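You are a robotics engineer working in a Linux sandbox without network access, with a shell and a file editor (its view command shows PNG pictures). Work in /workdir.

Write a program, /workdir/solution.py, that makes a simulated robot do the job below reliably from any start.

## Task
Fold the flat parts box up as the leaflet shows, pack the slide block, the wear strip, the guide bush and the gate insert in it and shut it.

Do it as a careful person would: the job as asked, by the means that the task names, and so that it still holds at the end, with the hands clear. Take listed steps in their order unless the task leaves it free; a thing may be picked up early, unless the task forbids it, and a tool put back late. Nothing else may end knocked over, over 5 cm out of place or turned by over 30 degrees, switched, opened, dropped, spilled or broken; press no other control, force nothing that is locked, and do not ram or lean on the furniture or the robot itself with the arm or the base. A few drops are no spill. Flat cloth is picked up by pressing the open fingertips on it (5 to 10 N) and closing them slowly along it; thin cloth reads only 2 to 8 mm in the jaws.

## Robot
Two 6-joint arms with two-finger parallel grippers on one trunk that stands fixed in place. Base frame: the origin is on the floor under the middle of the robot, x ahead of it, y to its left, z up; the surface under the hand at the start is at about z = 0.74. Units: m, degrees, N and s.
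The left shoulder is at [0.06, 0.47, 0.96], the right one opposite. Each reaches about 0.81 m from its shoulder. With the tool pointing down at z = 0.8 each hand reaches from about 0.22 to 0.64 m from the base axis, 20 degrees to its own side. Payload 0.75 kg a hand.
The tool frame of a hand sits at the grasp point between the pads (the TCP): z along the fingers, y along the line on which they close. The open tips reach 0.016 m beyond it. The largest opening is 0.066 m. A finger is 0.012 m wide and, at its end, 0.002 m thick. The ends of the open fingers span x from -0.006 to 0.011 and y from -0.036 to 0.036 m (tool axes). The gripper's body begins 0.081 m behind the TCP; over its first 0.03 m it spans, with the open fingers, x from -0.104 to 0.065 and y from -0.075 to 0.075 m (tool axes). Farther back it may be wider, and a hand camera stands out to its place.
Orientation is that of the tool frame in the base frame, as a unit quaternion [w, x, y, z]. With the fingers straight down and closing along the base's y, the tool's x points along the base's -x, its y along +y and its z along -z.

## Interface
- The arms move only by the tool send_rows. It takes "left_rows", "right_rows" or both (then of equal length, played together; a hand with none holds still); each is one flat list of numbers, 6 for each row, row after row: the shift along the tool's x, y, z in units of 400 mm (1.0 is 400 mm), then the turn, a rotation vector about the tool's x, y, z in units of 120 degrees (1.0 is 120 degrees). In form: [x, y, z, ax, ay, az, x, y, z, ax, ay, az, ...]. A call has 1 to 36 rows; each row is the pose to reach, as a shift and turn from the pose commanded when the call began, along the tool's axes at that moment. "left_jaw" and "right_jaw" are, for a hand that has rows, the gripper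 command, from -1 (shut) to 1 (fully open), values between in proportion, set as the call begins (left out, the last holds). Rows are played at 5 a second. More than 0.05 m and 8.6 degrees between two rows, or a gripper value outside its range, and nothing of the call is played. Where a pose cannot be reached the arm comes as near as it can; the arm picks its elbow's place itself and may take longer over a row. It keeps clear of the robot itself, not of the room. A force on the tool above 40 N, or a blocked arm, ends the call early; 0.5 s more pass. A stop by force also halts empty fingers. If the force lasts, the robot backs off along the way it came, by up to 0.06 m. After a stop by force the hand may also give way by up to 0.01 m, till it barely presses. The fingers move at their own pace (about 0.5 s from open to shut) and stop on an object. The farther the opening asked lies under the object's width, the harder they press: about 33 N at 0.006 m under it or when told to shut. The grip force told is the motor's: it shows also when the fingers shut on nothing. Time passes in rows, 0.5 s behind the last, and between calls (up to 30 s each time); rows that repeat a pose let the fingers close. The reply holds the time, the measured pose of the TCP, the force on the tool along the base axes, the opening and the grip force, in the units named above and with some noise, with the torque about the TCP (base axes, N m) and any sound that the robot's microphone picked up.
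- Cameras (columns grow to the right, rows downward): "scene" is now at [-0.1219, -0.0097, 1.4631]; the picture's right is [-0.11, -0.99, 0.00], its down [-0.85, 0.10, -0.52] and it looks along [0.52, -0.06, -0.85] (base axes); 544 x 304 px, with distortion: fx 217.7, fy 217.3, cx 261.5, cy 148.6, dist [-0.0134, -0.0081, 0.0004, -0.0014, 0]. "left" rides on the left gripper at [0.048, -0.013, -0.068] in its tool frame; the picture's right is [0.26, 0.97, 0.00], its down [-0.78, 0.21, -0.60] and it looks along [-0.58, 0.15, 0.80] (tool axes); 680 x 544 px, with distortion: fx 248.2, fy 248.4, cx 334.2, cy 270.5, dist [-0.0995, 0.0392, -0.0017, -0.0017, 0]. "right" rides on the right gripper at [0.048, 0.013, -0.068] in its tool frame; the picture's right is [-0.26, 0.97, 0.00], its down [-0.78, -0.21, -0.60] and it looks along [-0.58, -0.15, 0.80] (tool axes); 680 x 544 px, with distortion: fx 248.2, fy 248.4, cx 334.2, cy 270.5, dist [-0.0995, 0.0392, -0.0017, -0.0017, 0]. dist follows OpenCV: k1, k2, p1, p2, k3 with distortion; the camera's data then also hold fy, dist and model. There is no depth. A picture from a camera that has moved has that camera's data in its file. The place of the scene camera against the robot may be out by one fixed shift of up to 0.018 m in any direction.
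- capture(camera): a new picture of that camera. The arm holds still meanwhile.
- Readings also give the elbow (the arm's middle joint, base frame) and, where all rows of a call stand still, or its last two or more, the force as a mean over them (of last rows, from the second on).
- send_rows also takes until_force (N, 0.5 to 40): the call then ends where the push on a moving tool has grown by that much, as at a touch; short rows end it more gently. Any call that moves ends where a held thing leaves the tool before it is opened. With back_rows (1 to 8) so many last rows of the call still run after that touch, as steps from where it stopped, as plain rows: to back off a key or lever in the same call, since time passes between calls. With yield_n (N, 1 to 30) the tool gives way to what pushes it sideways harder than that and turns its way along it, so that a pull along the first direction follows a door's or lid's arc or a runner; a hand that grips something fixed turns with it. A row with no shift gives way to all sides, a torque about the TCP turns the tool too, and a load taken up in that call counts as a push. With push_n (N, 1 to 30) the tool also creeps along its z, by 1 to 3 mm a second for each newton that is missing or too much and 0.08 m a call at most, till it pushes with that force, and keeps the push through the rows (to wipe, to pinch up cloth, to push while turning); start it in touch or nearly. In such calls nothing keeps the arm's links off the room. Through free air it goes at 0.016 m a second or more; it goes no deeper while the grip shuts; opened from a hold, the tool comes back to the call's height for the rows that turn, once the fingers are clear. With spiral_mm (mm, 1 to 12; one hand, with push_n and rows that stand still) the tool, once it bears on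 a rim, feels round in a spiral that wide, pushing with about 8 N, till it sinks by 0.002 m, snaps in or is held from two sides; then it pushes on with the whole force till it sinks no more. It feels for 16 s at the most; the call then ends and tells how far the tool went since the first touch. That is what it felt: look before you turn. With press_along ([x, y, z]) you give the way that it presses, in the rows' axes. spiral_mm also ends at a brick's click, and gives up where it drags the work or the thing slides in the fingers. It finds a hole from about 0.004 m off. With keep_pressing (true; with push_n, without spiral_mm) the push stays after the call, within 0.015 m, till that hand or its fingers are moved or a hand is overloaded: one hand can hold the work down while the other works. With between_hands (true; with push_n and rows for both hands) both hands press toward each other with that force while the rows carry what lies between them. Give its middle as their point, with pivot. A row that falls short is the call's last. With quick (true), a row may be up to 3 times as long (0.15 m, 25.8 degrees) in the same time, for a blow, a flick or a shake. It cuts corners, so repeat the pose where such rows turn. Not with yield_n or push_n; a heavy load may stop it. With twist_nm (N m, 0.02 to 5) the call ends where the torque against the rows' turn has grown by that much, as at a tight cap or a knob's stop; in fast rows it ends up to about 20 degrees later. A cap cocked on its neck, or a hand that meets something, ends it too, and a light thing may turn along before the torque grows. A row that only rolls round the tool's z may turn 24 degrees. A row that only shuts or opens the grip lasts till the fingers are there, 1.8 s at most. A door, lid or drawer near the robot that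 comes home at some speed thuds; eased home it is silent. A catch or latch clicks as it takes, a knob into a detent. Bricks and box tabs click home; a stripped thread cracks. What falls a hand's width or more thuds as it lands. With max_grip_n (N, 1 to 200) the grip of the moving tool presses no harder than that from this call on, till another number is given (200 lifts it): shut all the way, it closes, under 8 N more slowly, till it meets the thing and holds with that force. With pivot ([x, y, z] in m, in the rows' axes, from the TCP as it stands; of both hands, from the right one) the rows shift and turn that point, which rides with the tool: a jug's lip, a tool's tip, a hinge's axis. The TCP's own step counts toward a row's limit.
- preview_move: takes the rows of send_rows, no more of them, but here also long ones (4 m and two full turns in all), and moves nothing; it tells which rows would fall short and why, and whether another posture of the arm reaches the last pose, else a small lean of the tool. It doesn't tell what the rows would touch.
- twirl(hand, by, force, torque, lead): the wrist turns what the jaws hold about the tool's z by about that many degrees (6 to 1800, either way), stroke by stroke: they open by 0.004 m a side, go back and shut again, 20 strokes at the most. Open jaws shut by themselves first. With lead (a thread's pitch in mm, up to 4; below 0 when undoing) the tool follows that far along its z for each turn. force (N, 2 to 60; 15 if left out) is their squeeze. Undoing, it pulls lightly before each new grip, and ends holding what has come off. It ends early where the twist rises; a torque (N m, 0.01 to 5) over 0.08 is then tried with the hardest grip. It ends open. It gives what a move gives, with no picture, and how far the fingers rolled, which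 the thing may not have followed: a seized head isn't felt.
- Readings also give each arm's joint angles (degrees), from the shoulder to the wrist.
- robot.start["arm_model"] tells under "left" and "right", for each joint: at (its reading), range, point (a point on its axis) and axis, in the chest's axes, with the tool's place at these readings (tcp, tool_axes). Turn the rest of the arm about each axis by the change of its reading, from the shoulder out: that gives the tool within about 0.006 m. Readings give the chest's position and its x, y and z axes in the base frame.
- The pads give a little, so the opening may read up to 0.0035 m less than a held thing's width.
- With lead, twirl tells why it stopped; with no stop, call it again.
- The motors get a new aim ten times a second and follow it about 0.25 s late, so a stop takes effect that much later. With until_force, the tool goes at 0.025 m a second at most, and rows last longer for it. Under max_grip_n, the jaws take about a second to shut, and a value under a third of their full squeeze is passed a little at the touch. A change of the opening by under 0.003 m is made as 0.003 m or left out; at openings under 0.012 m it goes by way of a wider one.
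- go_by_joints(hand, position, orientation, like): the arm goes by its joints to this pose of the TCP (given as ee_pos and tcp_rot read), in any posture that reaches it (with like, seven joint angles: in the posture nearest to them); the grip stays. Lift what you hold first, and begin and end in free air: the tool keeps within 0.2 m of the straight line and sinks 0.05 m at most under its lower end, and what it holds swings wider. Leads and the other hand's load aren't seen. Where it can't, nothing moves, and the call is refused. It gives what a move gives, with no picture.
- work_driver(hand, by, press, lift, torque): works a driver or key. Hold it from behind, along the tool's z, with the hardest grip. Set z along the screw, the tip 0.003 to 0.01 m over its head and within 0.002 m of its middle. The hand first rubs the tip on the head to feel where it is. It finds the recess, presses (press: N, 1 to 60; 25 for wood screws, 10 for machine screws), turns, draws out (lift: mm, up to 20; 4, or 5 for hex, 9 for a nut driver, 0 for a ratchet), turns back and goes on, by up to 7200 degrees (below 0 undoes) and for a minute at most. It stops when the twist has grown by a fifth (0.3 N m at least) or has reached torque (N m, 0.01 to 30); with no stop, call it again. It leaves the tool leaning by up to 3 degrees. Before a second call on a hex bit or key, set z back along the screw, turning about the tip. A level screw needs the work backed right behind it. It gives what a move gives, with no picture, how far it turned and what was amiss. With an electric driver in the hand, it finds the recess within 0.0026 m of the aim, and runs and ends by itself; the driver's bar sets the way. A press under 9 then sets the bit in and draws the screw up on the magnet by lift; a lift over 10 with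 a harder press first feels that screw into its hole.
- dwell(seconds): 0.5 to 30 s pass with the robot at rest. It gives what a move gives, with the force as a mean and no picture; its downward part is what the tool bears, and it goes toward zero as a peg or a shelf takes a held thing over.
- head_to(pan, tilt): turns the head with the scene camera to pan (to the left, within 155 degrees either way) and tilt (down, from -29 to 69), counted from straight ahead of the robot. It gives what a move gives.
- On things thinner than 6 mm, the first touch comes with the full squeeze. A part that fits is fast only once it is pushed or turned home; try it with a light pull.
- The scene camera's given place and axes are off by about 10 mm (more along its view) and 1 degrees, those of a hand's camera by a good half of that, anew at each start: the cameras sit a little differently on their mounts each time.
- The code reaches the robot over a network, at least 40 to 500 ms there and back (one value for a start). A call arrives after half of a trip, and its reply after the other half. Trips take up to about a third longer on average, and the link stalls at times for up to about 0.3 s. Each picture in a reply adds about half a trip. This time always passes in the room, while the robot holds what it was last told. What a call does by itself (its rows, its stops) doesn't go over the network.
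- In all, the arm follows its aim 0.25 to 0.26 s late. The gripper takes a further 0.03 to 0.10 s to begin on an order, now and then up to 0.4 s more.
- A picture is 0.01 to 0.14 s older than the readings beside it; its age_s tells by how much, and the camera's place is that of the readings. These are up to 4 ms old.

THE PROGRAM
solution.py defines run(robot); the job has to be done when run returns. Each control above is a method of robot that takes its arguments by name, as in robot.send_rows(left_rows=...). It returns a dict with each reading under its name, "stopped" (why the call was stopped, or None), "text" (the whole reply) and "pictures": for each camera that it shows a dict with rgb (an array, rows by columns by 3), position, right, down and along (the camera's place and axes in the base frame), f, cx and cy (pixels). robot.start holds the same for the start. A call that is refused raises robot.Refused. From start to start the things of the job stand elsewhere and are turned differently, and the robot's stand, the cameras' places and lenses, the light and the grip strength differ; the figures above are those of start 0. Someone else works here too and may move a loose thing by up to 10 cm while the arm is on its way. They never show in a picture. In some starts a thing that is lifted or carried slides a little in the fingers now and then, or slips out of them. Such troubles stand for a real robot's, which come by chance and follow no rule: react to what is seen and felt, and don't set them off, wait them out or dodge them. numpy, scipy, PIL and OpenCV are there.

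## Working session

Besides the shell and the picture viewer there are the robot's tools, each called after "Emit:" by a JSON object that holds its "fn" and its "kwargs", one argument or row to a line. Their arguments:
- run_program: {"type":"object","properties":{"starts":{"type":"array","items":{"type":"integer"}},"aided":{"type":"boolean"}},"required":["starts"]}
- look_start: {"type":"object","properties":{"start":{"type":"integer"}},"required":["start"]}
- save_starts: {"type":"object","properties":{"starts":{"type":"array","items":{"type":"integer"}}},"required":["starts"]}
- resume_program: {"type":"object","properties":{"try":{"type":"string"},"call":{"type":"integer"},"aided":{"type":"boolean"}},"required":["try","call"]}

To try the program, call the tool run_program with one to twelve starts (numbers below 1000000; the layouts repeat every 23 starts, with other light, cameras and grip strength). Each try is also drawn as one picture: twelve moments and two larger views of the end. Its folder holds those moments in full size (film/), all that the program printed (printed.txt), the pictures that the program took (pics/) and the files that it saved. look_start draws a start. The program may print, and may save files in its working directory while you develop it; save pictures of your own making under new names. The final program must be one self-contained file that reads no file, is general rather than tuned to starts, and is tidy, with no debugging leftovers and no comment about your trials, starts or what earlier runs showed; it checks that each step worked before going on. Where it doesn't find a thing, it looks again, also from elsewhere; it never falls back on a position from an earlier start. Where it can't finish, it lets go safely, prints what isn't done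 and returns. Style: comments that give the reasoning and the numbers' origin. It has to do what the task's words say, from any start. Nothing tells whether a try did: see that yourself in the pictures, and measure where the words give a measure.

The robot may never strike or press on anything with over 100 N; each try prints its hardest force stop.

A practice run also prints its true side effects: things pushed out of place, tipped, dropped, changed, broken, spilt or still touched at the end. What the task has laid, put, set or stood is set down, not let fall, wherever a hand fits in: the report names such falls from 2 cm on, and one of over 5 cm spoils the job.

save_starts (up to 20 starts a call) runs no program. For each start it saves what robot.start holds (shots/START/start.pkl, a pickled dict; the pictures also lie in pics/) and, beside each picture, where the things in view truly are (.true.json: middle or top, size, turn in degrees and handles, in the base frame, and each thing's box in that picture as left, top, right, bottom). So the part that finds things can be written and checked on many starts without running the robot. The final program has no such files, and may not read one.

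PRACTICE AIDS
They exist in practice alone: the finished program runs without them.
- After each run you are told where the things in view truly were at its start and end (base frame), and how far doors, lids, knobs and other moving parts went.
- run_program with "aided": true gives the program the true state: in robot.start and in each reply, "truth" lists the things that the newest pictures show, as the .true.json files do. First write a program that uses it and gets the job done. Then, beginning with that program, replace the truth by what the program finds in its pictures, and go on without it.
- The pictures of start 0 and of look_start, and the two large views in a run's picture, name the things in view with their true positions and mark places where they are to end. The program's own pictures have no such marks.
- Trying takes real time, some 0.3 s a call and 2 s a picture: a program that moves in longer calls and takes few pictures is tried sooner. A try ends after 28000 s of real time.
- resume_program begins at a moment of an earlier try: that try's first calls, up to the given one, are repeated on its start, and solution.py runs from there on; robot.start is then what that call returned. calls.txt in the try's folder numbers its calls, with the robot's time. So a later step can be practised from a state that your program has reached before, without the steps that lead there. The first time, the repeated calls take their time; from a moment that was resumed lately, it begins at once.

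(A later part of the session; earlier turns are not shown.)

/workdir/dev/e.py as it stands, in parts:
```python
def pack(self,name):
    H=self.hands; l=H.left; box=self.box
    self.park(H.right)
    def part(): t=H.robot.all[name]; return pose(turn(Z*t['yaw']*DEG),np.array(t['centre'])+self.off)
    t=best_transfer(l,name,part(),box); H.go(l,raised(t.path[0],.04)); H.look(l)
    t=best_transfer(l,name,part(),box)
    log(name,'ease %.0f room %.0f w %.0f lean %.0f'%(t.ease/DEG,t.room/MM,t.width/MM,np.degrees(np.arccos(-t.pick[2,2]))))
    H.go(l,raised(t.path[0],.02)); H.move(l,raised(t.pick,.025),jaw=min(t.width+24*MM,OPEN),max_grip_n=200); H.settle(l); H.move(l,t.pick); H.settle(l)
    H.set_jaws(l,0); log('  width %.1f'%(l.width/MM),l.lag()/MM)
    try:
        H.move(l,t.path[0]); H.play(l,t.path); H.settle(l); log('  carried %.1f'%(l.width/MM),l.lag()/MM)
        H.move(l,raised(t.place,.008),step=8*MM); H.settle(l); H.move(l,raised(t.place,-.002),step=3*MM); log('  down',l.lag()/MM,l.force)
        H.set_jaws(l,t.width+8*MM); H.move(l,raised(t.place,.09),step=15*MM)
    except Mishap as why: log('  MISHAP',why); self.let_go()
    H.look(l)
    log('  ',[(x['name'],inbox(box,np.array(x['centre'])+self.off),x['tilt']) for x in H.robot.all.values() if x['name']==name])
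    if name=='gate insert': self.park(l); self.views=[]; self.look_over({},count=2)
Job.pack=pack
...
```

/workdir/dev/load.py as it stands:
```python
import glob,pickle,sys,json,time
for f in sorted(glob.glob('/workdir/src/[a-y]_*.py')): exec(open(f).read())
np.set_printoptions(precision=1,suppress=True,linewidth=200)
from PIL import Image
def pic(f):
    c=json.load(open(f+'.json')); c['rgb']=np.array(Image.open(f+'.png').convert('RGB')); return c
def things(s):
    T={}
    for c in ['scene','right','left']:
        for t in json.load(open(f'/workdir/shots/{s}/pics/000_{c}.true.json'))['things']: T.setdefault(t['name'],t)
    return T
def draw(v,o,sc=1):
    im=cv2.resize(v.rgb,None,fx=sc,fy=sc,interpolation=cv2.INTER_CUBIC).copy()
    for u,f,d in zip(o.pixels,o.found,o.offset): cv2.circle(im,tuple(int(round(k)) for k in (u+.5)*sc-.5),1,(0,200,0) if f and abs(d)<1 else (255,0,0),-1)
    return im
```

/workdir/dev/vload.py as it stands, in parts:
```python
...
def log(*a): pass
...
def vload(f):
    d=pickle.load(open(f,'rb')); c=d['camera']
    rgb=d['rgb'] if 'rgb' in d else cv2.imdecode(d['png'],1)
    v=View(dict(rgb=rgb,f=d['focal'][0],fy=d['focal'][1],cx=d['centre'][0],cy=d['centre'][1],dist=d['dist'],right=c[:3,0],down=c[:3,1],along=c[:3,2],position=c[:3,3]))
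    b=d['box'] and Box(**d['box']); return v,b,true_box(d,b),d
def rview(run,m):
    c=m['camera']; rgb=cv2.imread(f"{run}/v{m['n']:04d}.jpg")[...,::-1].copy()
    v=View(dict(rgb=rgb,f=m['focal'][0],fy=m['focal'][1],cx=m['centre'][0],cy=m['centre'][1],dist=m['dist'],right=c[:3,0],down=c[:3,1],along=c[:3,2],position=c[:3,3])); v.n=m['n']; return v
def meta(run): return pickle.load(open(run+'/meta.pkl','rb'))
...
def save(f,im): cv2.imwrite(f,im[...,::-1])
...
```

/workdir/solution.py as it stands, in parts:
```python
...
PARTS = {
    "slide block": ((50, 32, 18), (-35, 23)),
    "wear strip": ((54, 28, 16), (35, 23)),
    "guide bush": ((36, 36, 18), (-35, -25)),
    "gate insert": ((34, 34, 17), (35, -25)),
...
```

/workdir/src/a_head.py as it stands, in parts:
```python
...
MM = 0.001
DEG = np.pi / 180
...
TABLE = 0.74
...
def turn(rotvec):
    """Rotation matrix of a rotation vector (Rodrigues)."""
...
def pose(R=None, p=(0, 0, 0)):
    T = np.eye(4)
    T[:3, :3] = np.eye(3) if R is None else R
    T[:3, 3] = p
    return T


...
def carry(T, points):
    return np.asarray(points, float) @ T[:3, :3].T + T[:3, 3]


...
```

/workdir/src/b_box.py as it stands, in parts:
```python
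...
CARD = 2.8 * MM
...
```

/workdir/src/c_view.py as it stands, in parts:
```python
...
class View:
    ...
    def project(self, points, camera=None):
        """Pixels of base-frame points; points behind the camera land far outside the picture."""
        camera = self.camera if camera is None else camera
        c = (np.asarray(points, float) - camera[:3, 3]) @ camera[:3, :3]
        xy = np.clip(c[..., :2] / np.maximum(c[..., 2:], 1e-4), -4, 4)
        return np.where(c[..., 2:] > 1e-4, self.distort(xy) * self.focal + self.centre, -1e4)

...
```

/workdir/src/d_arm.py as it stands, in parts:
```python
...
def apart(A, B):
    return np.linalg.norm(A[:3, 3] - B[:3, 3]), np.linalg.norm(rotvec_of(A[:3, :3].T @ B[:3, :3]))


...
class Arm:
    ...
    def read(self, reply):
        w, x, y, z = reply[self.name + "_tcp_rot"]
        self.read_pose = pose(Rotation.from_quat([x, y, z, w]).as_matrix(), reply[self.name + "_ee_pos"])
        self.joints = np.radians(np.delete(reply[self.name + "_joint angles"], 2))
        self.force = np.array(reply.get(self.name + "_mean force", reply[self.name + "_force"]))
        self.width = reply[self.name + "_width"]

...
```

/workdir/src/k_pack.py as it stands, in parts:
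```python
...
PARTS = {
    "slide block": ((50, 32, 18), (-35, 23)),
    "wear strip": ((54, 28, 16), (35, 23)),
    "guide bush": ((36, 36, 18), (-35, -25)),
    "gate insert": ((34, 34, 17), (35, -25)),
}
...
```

View /tmp/a.png

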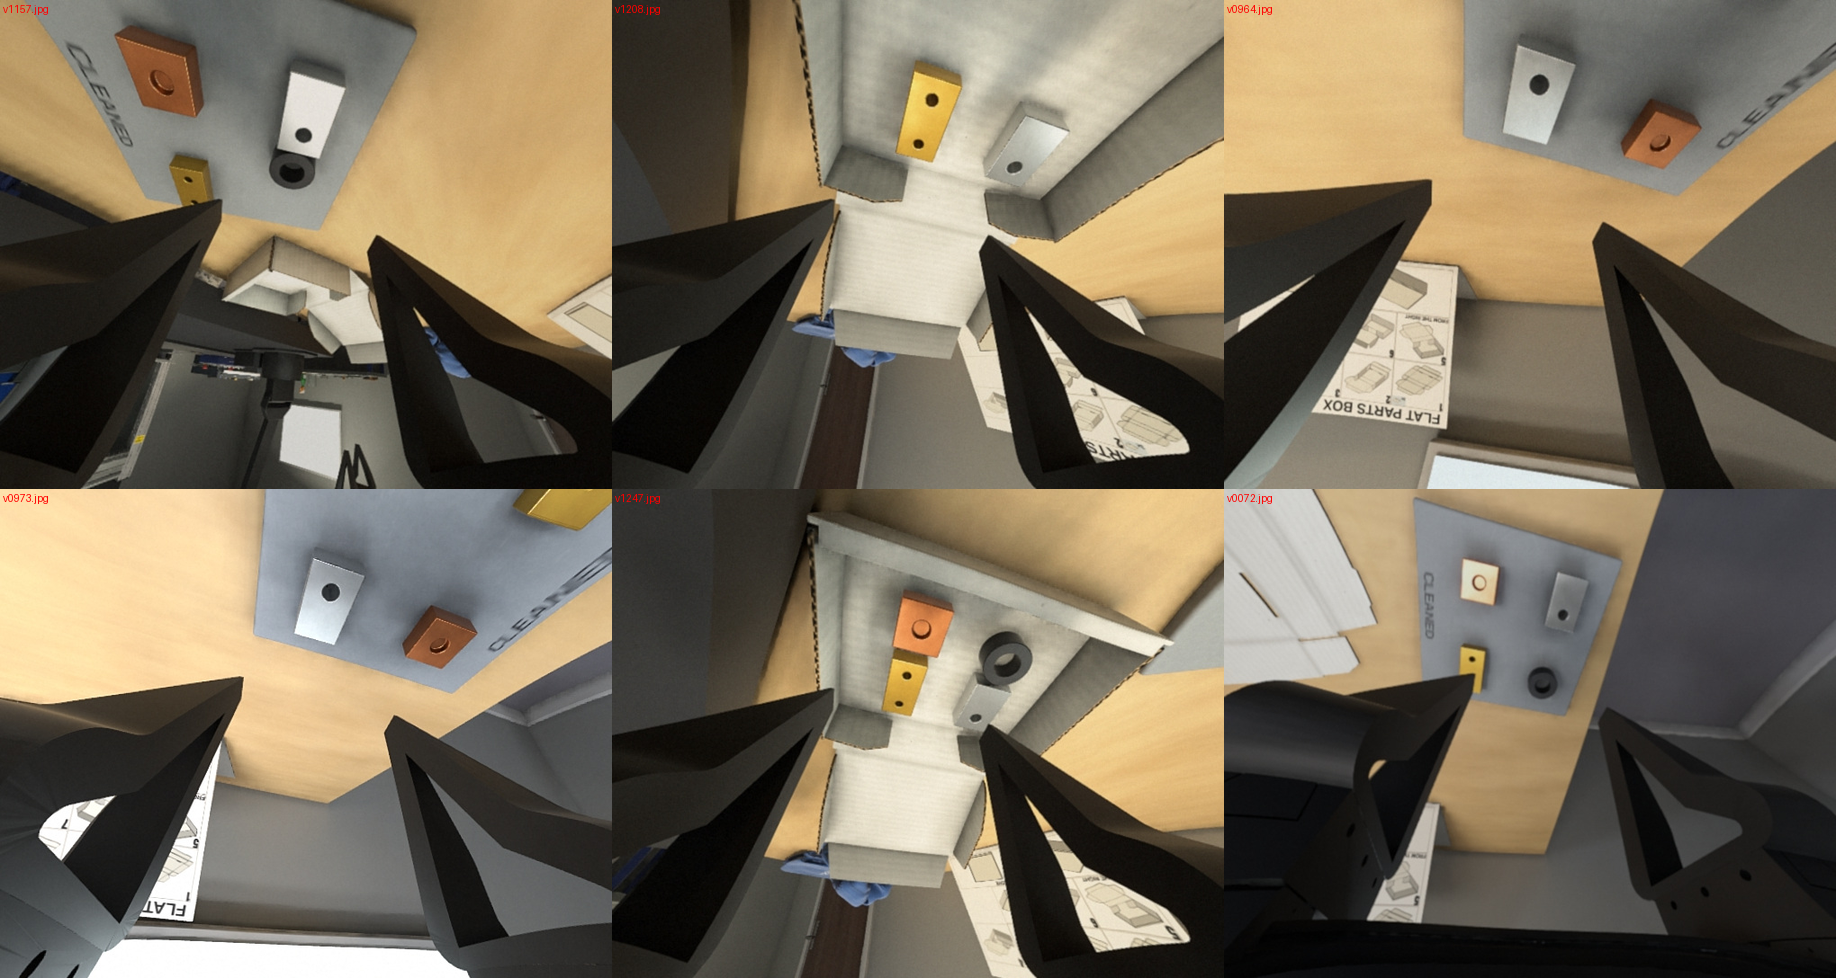

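```bash
cd /workdir; cat > /tmp/p1.py <<'E'
exec(open('/workdir/dev/vload.py').read())
rows=[]
for run,ns in (('runs/072_start13',(1157,1185,1211,1233)),('runs/072_start16',(964,986,1006,1031)),('runs/072_start20',(973,998,1024,1047))):
    M=meta(run); V={m['n']:m for m in M['views']}; row=[]
    for n,name in zip(ns,PARTS):
        v=rview(run,V[n]); t=[t for t in V[n]['truth'] if t['name']==name][0]
        T=pose(turn(Z*t['yaw']*DEG),np.r_[t['centre'][:2],t['foot_top_z'][1]]+M['off'])
        g=np.arange(-40,40,.2)*MM; gx,gy=np.meshgrid(g,-g)
        u=v.project(carry(T,np.stack([gx,gy,0*gx],-1))).astype(np.float32)
        im=cv2.remap(v.rgb,u[...,0],u[...,1],cv2.INTER_CUBIC)
        for k in range(0,400,50): im[k,::4]=(255,0,0); im[::4,k]=(255,0,0)
        row.append(im)
    rows.append(np.hstack(row))
save('/tmp/a.png',np.vstack(rows))
E
python3 /tmp/p1.py
```

```text
(no output)
```

View /tmp/a.png

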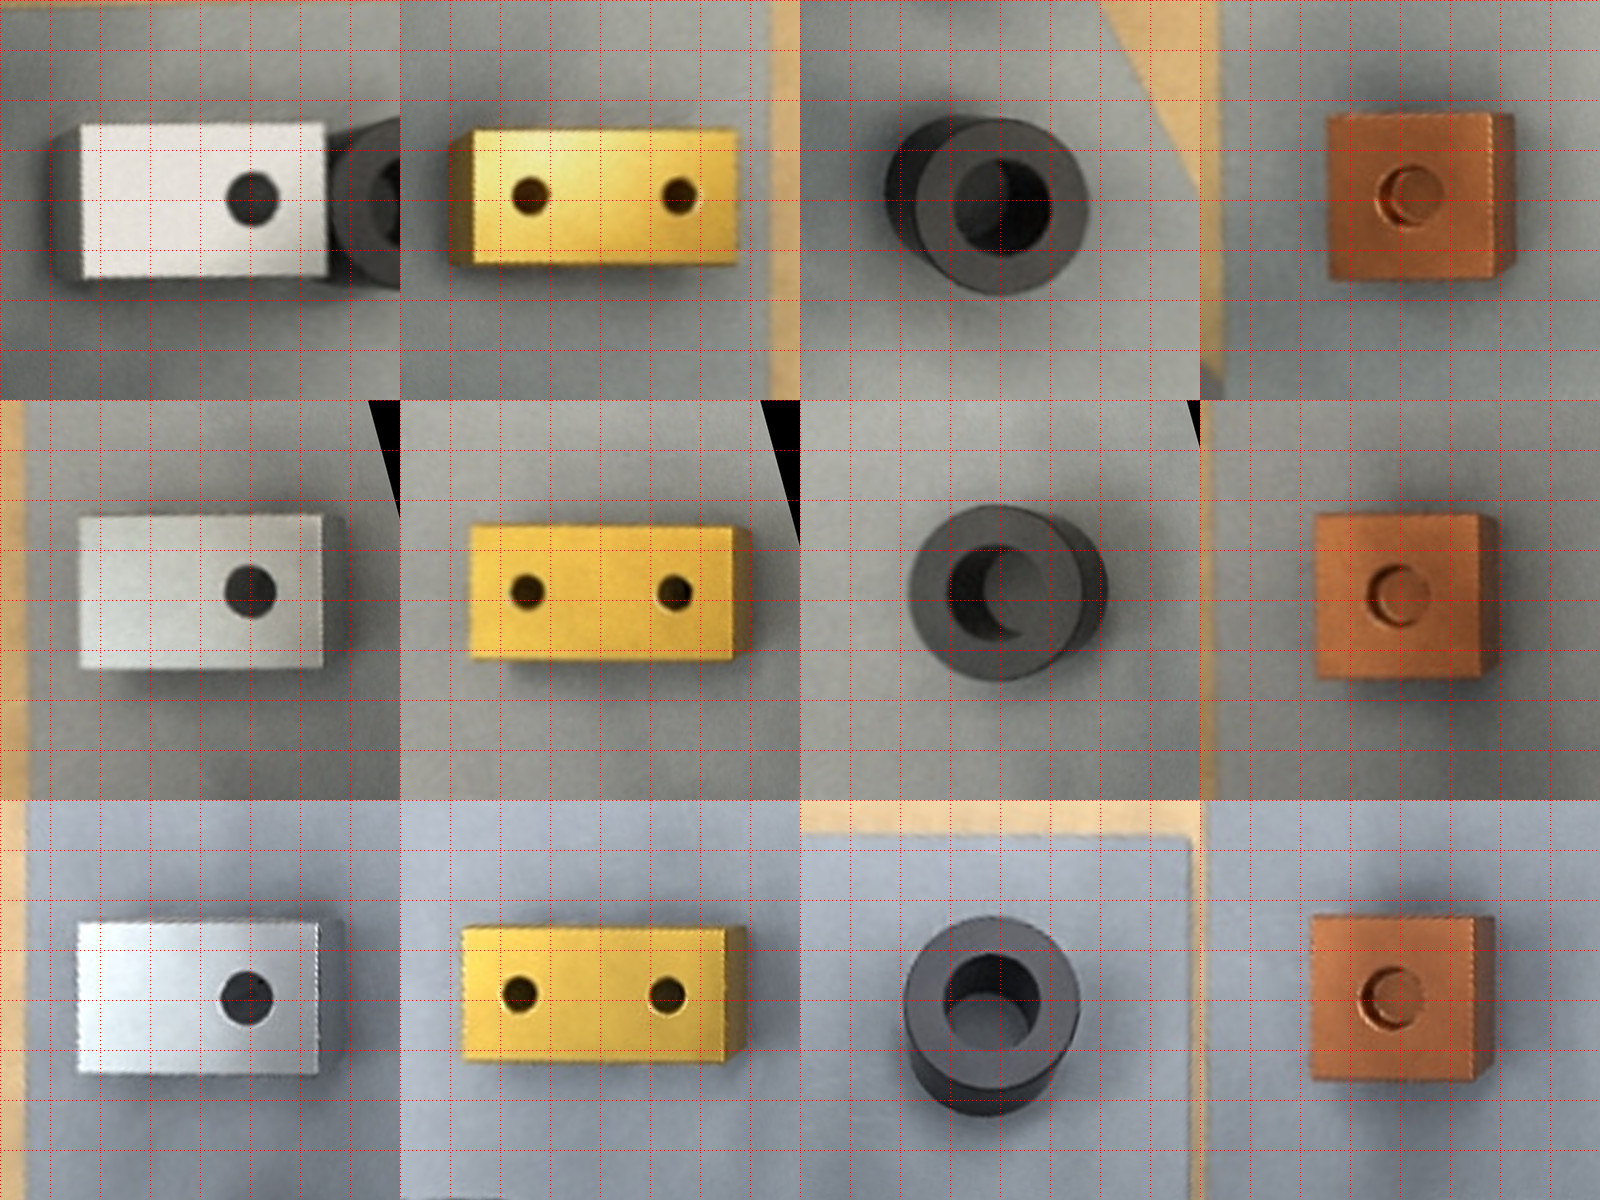

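```bash
cd /workdir; cat > src/k_pack.py <<'E'
# ---------------------------------------------------------------- finding and packing the parts
# name: size, holes in the top face (place along it, diameter) and place in the box; all in mm, as
# measured on rectified pictures. The long parts go in the back row, as the hand leans in over the
# front wall; all stay 15 mm clear of where wings and flap come down.
PARTS = {
    "slide block": ((50, 32, 18), [(10, 10.5)], (-35, 23)),
    "wear strip": ((54, 28, 16), [(-15, 7.5), (15, 7.5)], (35, 23)),
    "guide bush": ((36, 36, 18), [(0, 19)], (-35, -25)),
    "gate insert": ((34, 34, 17), [(0, 12.5)], (35, -25)),
}
BOARD = 12 * MM   # the kit board's thickness
BINS = 18         # directions in which edges are told apart


def top_edges(name):
    """Points (mm) on the rim of a part's top face and on its holes, each with the direction across the edge."""
    (length, width, _), holes, _ = PARTS[name]

    def circle(x, diameter, count):
        return [(x + diameter / 2 * np.cos(a), diameter / 2 * np.sin(a), a) for a in np.arange(count) * 2 * np.pi / count]

    shares = np.linspace(-0.42, 0.42, 8)
    rim = [point for s in (0.5, -0.5) for k in shares for point in ((s * length, k * width, 0), (k * length, s * width, np.pi / 2))]
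    rim = circle(0, length, 32) if name == "guide bush" else rim
    return np.array(rim + [point for hole in holes for point in circle(*hole, 16 // len(holes))])


def edge_maps(views, centre, half, height):
    """For each direction, how clearly the views show an edge across it on a level plane (0 to 1, a cell a mm)."""
    offsets = np.arange(-half, half + 1) * MM
    gx, gy = np.meshgrid(centre[0] + offsets, centre[1] + offsets, indexing="ij")
    total, count = np.zeros((BINS, *gx.shape), np.float32), np.zeros(gx.shape, np.float32)
    for view in views:
        pixels = view.project(np.stack([gx, gy, 0 * gx + height], -1)).astype(np.float32)
        # The bush is as black as the robot, but only the robot reaches the picture's lower edge.
        labels = cv2.connectedComponents(view.hidden.astype(np.uint8))[1]
        free = (labels == 0) | ~np.isin(labels, labels[-1])
        valid = cv2.erode(cv2.remap(free.astype(np.uint8), pixels, None, cv2.INTER_NEAREST), np.ones((5, 5), np.uint8))
        top = cv2.GaussianBlur(cv2.remap(np.log(view.rgb.astype(np.float32) + 10), pixels, None, cv2.INTER_LINEAR), (0, 0), 0.8)
        dx, dy = np.gradient(top, axis=(0, 1))
        for k, a in enumerate(np.arange(BINS) * np.pi / BINS):
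            across, along = np.abs(dx * np.cos(a) + dy * np.sin(a)), np.abs(dy * np.cos(a) - dx * np.sin(a))
            strength = (across - 1.5 * along).max(2).clip(0).astype(np.float32)
            strength = cv2.GaussianBlur(cv2.dilate(strength, np.ones((3, 3), np.uint8)), (0, 0), 0.8)
            total[k] += valid * strength / (strength + 0.04)
        count += valid
    return total / np.maximum(count, 0.6 * len(views))


def search_parts(views, centre, reach, floors):
    """The parts that lie within reach of a point on one of the given levels, as name: (score, pose of the middle).

    They are shiny and may mirror any colour, so they are known by the edges of their top faces."""
    rim, half = 34, int(reach / MM)
    found = []
    for floor in floors:
        maps = edge_maps(views, centre, half + rim, floor + 17 * MM)
        for name, (size, _, _) in PARTS.items():
            x, y, across = top_edges(name).T
            for yaw in np.radians(np.arange(0, {"slide block": 360, "wear strip": 180, "gate insert": 90}.get(name, 1), 4)):
                rows = np.round(rim + x * np.cos(yaw) - y * np.sin(yaw)).astype(int)
                columns = np.round(rim + x * np.sin(yaw) + y * np.cos(yaw)).astype(int)
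                bins = np.round((across + yaw) * BINS / np.pi).astype(int) % BINS
                score = sum(maps[b, r:r + 2 * half + 1, c:c + 2 * half + 1] for b, r, c in zip(bins, rows, columns)) / len(x)
                cell = np.unravel_index(score.argmax(), score.shape)
                middle = np.r_[centre[:2] + (np.array(cell) - half) * MM, floor + size[2] * MM / 2]
                found.append((float(score[cell]), name, pose(turn(Z * yaw), middle)))
    parts = {}
    for score, name, T in sorted(found, key=lambda each: -each[0]):
        if name not in parts and all(apart(T, other)[0] > 25 * MM for _, other in parts.values()):
            parts[name] = score, T
    return parts
E
cat > /tmp/p2.py <<'E'
import sys
exec(open('/workdir/dev/vload.py').read())
import glob,time
for run in sorted(glob.glob('runs/07[12]_*')):
    M=meta(run); L=[m for m in M['views'] if m['cam']=='left']
    for ms in ([m for m in L if m['n']<100][-3:], [m for m in L if m['n']<100][-2:]):
        tr={t['name']:t for t in ms[-1]['truth']}
        if 'grey kit board' not in tr: print(run,'no board'); continue
        c=np.array(tr['grey kit board']['centre'])+[.02,-.02,0]
        t0=time.time(); P=search_parts([rview(run,m) for m in ms],c,.17,[TABLE+BOARD])
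        print(run[5:],[m['n'] for m in ms],'%.1fs'%(time.time()-t0),' '.join('%s %.2f e%.0f'%(n[:7],s,np.linalg.norm((T[:3,3]-M['off']-tr[n]['centre'])[:2])/MM) for n,(s,T) in sorted(P.items()) if n in tr))
E
git -C /workdir status >/dev/null 2>&1; python3 /tmp/p2.py
```

```text
071_start0 [53, 56, 59] 1.5s gate in 0.81 e7 guide b 0.83 e4 slide b 0.79 e3 wear st 0.84 e9
071_start0 [56, 59] 1.1s gate in 0.65 e7 guide b 0.70 e3 slide b 0.67 e3 wear st 0.70 e9
071_start11 [53, 56, 59] 1.4s gate in 0.43 e3 guide b 0.42 e7 slide b 0.33 e139 wear st 0.46 e2
071_start11 [56, 59] 1.1s gate in 0.27 e109 slide b 0.30 e215 wear st 0.28 e193
071_start14 [53, 56, 59] 1.3s gate in 0.42 e3 slide b 0.28 e273 wear st 0.40 e8
071_start14 [56, 59] 1.0s gate in 0.33 e210 guide b 0.24 e62 slide b 0.31 e260 wear st 0.27 e205
runs/071_start2 no board
runs/071_start2 no board
runs/071_start3 no board
runs/071_start3 no board
071_start8 [53, 56, 59] 1.1s gate in 0.80 e6 slide b 0.78 e7
071_start8 [56, 59] 0.8s gate in 0.80 e6 slide b 0.72 e7 wear st 0.71 e3
072_start10 [72, 75, 78] 1.2s gate in 0.83 e1 guide b 0.79 e1 slide b 0.79 e2 wear st 0.85 e2
072_start10 [75, 78] 1.0s gate in 0.82 e1 guide b 0.80 e1 slide b 0.79 e2 wear st 0.85 e2
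072_start12 [72, 75, 78] 1.2s gate in 0.76 e4 guide b 0.76 e1 slide b 0.78 e2 wear st 0.85 e1
072_start12 [75, 78] 0.8s gate in 0.76 e3 guide b 0.78 e1 slide b 0.77 e2 wear st 0.84 e1
072_start13 [72, 75, 78] 1.1s gate in 0.83 e3 guide b 0.79 e2 slide b 0.83 e2 wear st 0.87 e2
072_start13 [75, 78] 1.1s gate in 0.84 e3 guide b 0.80 e2 slide b 0.82 e2 wear st 0.86 e2
072_start16 [72, 75, 78] 1.4s gate in 0.77 e2 guide b 0.77 e2 slide b 0.77 e0 wear st 0.84 e1
072_start16 [75, 78] 1.1s gate in 0.77 e1 guide b 0.77 e2 slide b 0.76 e0 wear st 0.85 e1
072_start17 [72, 75, 78] 1.5s gate in 0.78 e3 guide b 0.78 e2 slide b 0.84 e2 wear st 0.85 e3
072_start17 [75, 78] 1.4s gate in 0.79 e3 guide b 0.78 e2 slide b 0.85 e2 wear st 0.85 e3
072_start20 [72, 75, 78] 1.6s gate in 0.78 e2 guide b 0.78 e2 slide b 0.81 e1 wear st 0.79 e2
072_start20 [75, 78] 1.4s gate in 0.78 e2 guide b 0.78 e1 slide b 0.80 e0 wear st 0.77 e2
072_start3 [72, 75, 78] 1.8s gate in 0.78 e5 guide b 0.73 e5 slide b 0.81 e5 wear st 0.82 e3
072_start3 [75, 78] 1.3s gate in 0.76 e4 guide b 0.74 e4 slide b 0.83 e5 wear st 0.83 e3
072_start5 [72, 75, 78] 1.6s gate in 0.78 e2 guide b 0.77 e2 slide b 0.83 e2 wear st 0.81 e2
072_start5 [75, 78] 1.3s gate in 0.79 e1 guide b 0.76 e2 slide b 0.81 e2 wear st 0.80 e2
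```

```bash
cd /workdir; cat > /tmp/p3.py <<'E'
import sys
exec(open('/workdir/dev/vload.py').read())
import glob,time
for run in sorted(glob.glob('runs/072_*')):
    M=meta(run); L=[m for m in M['views'] if m['cam']=='left' and m['n']>100]
    for k,m in enumerate(L):
        tr={t['name']:t for t in m['truth']}; name=list(PARTS)[k//2]
        c=np.array(tr[name]['centre'])+[.01,-.01,0]
        t0=time.time(); P=search_parts([rview(run,m)],c,.10,[TABLE+BOARD,TABLE] if k%2==0 else [TABLE+CARD])
        print(run[5:],m['n'],name[:7],'%.1fs'%(time.time()-t0),' | '.join('%s %.2f e%.0f z%.0f'%(n[:7],s,np.linalg.norm((T[:3,3]-M['off']-tr[n]['centre'])[:2])/MM,(T[2,3]-tr[n]['centre'][2])/MM) for n,(s,T) in sorted(P.items()) if n in tr))
E
python3 /tmp/p3.py; dev/show.py 72:13,16,20 13 16 | grep -v "^STEP"
```

```text
072_start13 1157 slide b 0.7s gate in 0.84 e2 z0 | guide b 0.84 e2 z0 | slide b 0.89 e1 z0 | wear st 0.48 e98 z-12
072_start13 1182 slide b 0.4s guide b 0.42 e155 z-9 | slide b 0.75 e1 z-0 | wear st 0.45 e267 z-9
072_start13 1185 wear st 0.7s guide b 0.82 e1 z0 | slide b 0.58 e208 z-3 | wear st 0.88 e0 z0
072_start13 1208 wear st 0.3s slide b 0.60 e14 z-0 | wear st 0.87 e1 z-0
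072_start13 1211 guide b 0.7s guide b 0.84 e2 z0
072_start13 1230 guide b 0.3s guide b 0.75 e2 z-0 | slide b 0.74 e0 z-0 | wear st 0.84 e1 z-0
072_start13 1233 gate in 0.7s gate in 0.81 e2 z0 | slide b 0.49 e314 z-3 | wear st 0.51 e334 z-3
072_start13 1247 gate in 0.3s gate in 0.83 e2 z0 | guide b 0.81 e2 z-0 | wear st 0.88 e1 z-0
072_start16 964 slide b 0.7s gate in 0.81 e2 z0 | slide b 0.85 e2 z0
072_start16 983 slide b 0.3s slide b 0.81 e1 z-0 | wear st 0.46 e286 z-9
072_start16 986 wear st 0.7s gate in 0.82 e2 z0 | guide b 0.80 e11 z-12 | wear st 0.86 e2 z0
072_start16 1003 wear st 0.3s slide b 0.74 e2 z-0 | wear st 0.87 e2 z-0
072_start16 1006 guide b 0.6s guide b 0.77 e2 z0 | slide b 0.59 e272 z9 | wear st 0.42 e211 z9
072_start16 1028 guide b 0.3s guide b 0.75 e2 z-0 | slide b 0.73 e2 z-0 | wear st 0.66 e0 z-0
072_start16 1031 gate in 0.6s gate in 0.80 e1 z0 | slide b 0.54 e306 z-3 | wear st 0.50 e394 z9
072_start16 1046 gate in 0.4s gate in 0.16 e121 z-9 | slide b 0.20 e143 z-0
072_start20 973 slide b 0.6s gate in 0.82 e2 z0 | slide b 0.82 e1 z0
072_start20 995 slide b 0.4s guide b 0.43 e157 z-9 | slide b 0.75 e1 z-0 | wear st 0.47 e341 z-9
072_start20 998 wear st 0.7s gate in 0.81 e2 z0 | guide b 0.82 e1 z0 | wear st 0.84 e1 z0
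072_start20 1021 wear st 0.4s slide b 0.60 e14 z-0 | wear st 0.86 e1 z-0
072_start20 1024 guide b 0.7s guide b 0.80 e1 z0 | wear st 0.40 e300 z9
072_start20 1044 guide b 0.4s guide b 0.75 e2 z-0 | slide b 0.72 e1 z-0 | wear st 0.68 e1 z-0
072_start20 1047 gate in 0.7s gate in 0.81 e2 z0 | slide b 0.51 e371 z-3 | wear st 0.49 e416 z-3
072_start20 1073 gate in 0.3s gate in 0.84 e0 z0 | guide b 0.82 e2 z-0 | wear st 0.88 e2 z-0
== 072_start13
slide block ease 6 room 7 w 32 lean 22
 width 31 [-0 -0 0]
 carried 31 [0 0 0]
 down [-0 -0 -1] [-8 17 4. ]
 [('slide block', array([-35.2, 23.3, 12. ]), 0)]
wear strip ease 6 room 10 w 28 lean 22
 width 27 [1 -0 0]
 carried 27 [0. 0 0]
 down [-0 0 -1] [-5 16 3. ]
 [('wear strip', array([34.7, 22.7, 11. ]), 0)]
guide bush ease 16 room 7 w 36 lean 18
 width 35 [0 -1. 1]
 carried 35 [-1 0 0. ]
 down [0 2 -1] [-4 8 2]
 [('guide bush', array([-34.1, -23.2, 12. ]), 0)]
gate insert ease 8 room 10 w 34 lean 12
 width 33 [-0 -0 0]
 carried 33 [-0 -0 0]
 down [-0 -1 -0] [-1 7 1]
 [('gate insert', array([32.9, -30.2, 11. ]), 0)]
== 072_start16
slide block ease 8 room 7 w 32 lean 22
 width 31 [-0 0 2]
 carried 31 [-1 0 -3]
 down [-0 0. -0] [-10. 16 3]
 [('slide block', array([-36.2, 21. , 12. ]), 0)]
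wear strip ease 9 room 10 w 28 lean 22
 width 27 [0 0 0]
 carried 27 [-1 1 0]
 down [0 0 -2. ] [-2 5 3]
 [('wear strip', array([34.9, 22.1, 11. ]), 0)]
guide bush ease 17 room 7 w 36 lean 18
 width 35 [0 -0 0]
 carried 35 [-0 -0 -0]
 down [-0 -0 -1] [-2 5 6]
 [('guide bush', array([-35.7, -25.6, 12. ]), 0)]
gate insert ease 13 room 10 w 34 lean 12
 width 0 [1 -0 1]
 carried 0 [-0 0 -0]
 down [-1 0 0] [-5 13 2]
 [('gate insert', array([-223.7, -174.3, 20. ]), 0)]
== 072_start20
slide block ease 9 room 8 w 32 lean 22
 width 31 [0 -0. 0]
 carried 31 [1 -1 5]
 down [-1 1 -2] [-7 10 5]
 [('slide block', array([-35.7, 26.2, 12. ]), 0)]
wear strip ease 9 room 10 w 28 lean 22
 width 27 [0 -1 -0]
 carried 27 [-0 0 0]
 down [-1 5 -11] [0 0 1]
 [('wear strip', array([34.4, 30.6, 11. ]), 0)]
guide bush ease 18 room 7 w 36 lean 18
 width 35 [1 -0 -1]
 carried 35 [0 0 -0]
 down [-2 3 -7] [-4 6 1]
 [('guide bush', array([-36.5, -23.9, 12. ]), 0)]
gate insert ease 14 room 10 w 34 lean 12
 width 34 [-1 0 -2]
 carried 34 [-0 0 0]
 down [-0 3 -6] [-5 15 3]
 [('gate insert', array([35. , -21.3, 11. ]), 0)]
```

```bash
cd /workdir; grep -c "has been moved" runs/07*/log.txt; grep -B3 "has been moved" runs/07*/log.txt | cut -c1-220 | head -40; ls runs/072_start20 | grep -v "^v0\|^v1\|step"; cat runs/072_start20/printed.txt | head -20; dev/show.py 72:20 12 12
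```

```text
runs/070_start0/log.txt:0
runs/070_start2/log.txt:0
runs/070_start8/log.txt:0
runs/071_start0/log.txt:0
runs/071_start11/log.txt:0
runs/071_start14/log.txt:0
runs/071_start2/log.txt:0
runs/071_start3/log.txt:0
runs/071_start8/log.txt:0
runs/072_start10/log.txt:0
runs/072_start12/log.txt:0
runs/072_start13/log.txt:0
runs/072_start16/log.txt:2
runs/072_start17/log.txt:0
runs/072_start20/log.txt:0
runs/072_start3/log.txt:0
runs/072_start5/log.txt:0
runs/073_start17/log.txt:0
runs/074_start16/log.txt:0
runs/072_start16/log.txt-  seen 1056 fit 0.30 err 1 0 -0 BW+6 LID+3  | [328.0 -96.2 y-155.0]
runs/072_start16/log.txt-  seen 1062 fit 0.61 err 1 -1 0 FLAP-3  | [321.0 -77.2 y-156.0]
runs/072_start16/log.txt-  seen 1065 fit 0.69 err 1 -1 0   | [321.0 -77.2 y-156.0]
runs/072_start16/log.txt:  MISHAP the box has been moved
--
runs/072_start16/log.txt-  seen 1092 fit 0.29 err 0 -0 0 FLAP+6  | [324.0 -91.2 y-156.0]
runs/072_start16/log.txt-  seen 1098 fit 0.28 err 13 -32 -0 FLAP+4 WRONG | [313.0 -60.2 y-156.0] RS=88 LS=89 BW=22 FW=90 WT=80 IW=99 RBE=82 LBE=83 RFE=90 LFE=90 LID=6 FLAP=47 RW=88 LW=94
runs/072_start16/log.txt-  seen 1101 fit 0.81 err 0 -1 -0   | [313.0 -60.2 y-156.0]
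runs/072_start16/log.txt:  MISHAP the box has been moved
calls.txt
film
film.png
log.txt
meta.pkl
pics
printed.txt
solution.py
mishap: stopped in row 26 (right hand): the arm was blocked; the commanded pose is now the measured one
mishap: the lid has come down on a wall
mishap: the lid has come down on a wall
Stopped: the box cannot be made out. Not done: shut the lid.
== 072_start20
STEP 12 raise the back wall call 904 t=1267 real 1805
 slide to [330 -100 y-155] R
 seen 907 fit 0.91 err -0 -1 -1 | [335 -152 y-159]
 grip 1.9 [-0.4 -0.3 0.5] seen 921 fit 0.92 err 1 -0 -1 | [328.8 -98.2 y-155.0]
 lift
 grip 2.2 [-1.2 -0.3 1.3] seen 947 fit 0.87 doubt 2.1 err 0 -1 -0 | [328.8 -96.2 y-155.0] LS=89 BW=24 RBE=82 LID=6 FLAP=46
 lift
 grip 1.9 [0.4 0.8 1.2] seen 969 fit 0.89 doubt 1.9 err 1 -1 -1 | [327.8 -95.2 y-155.0] BW=27 FLAP=44
```

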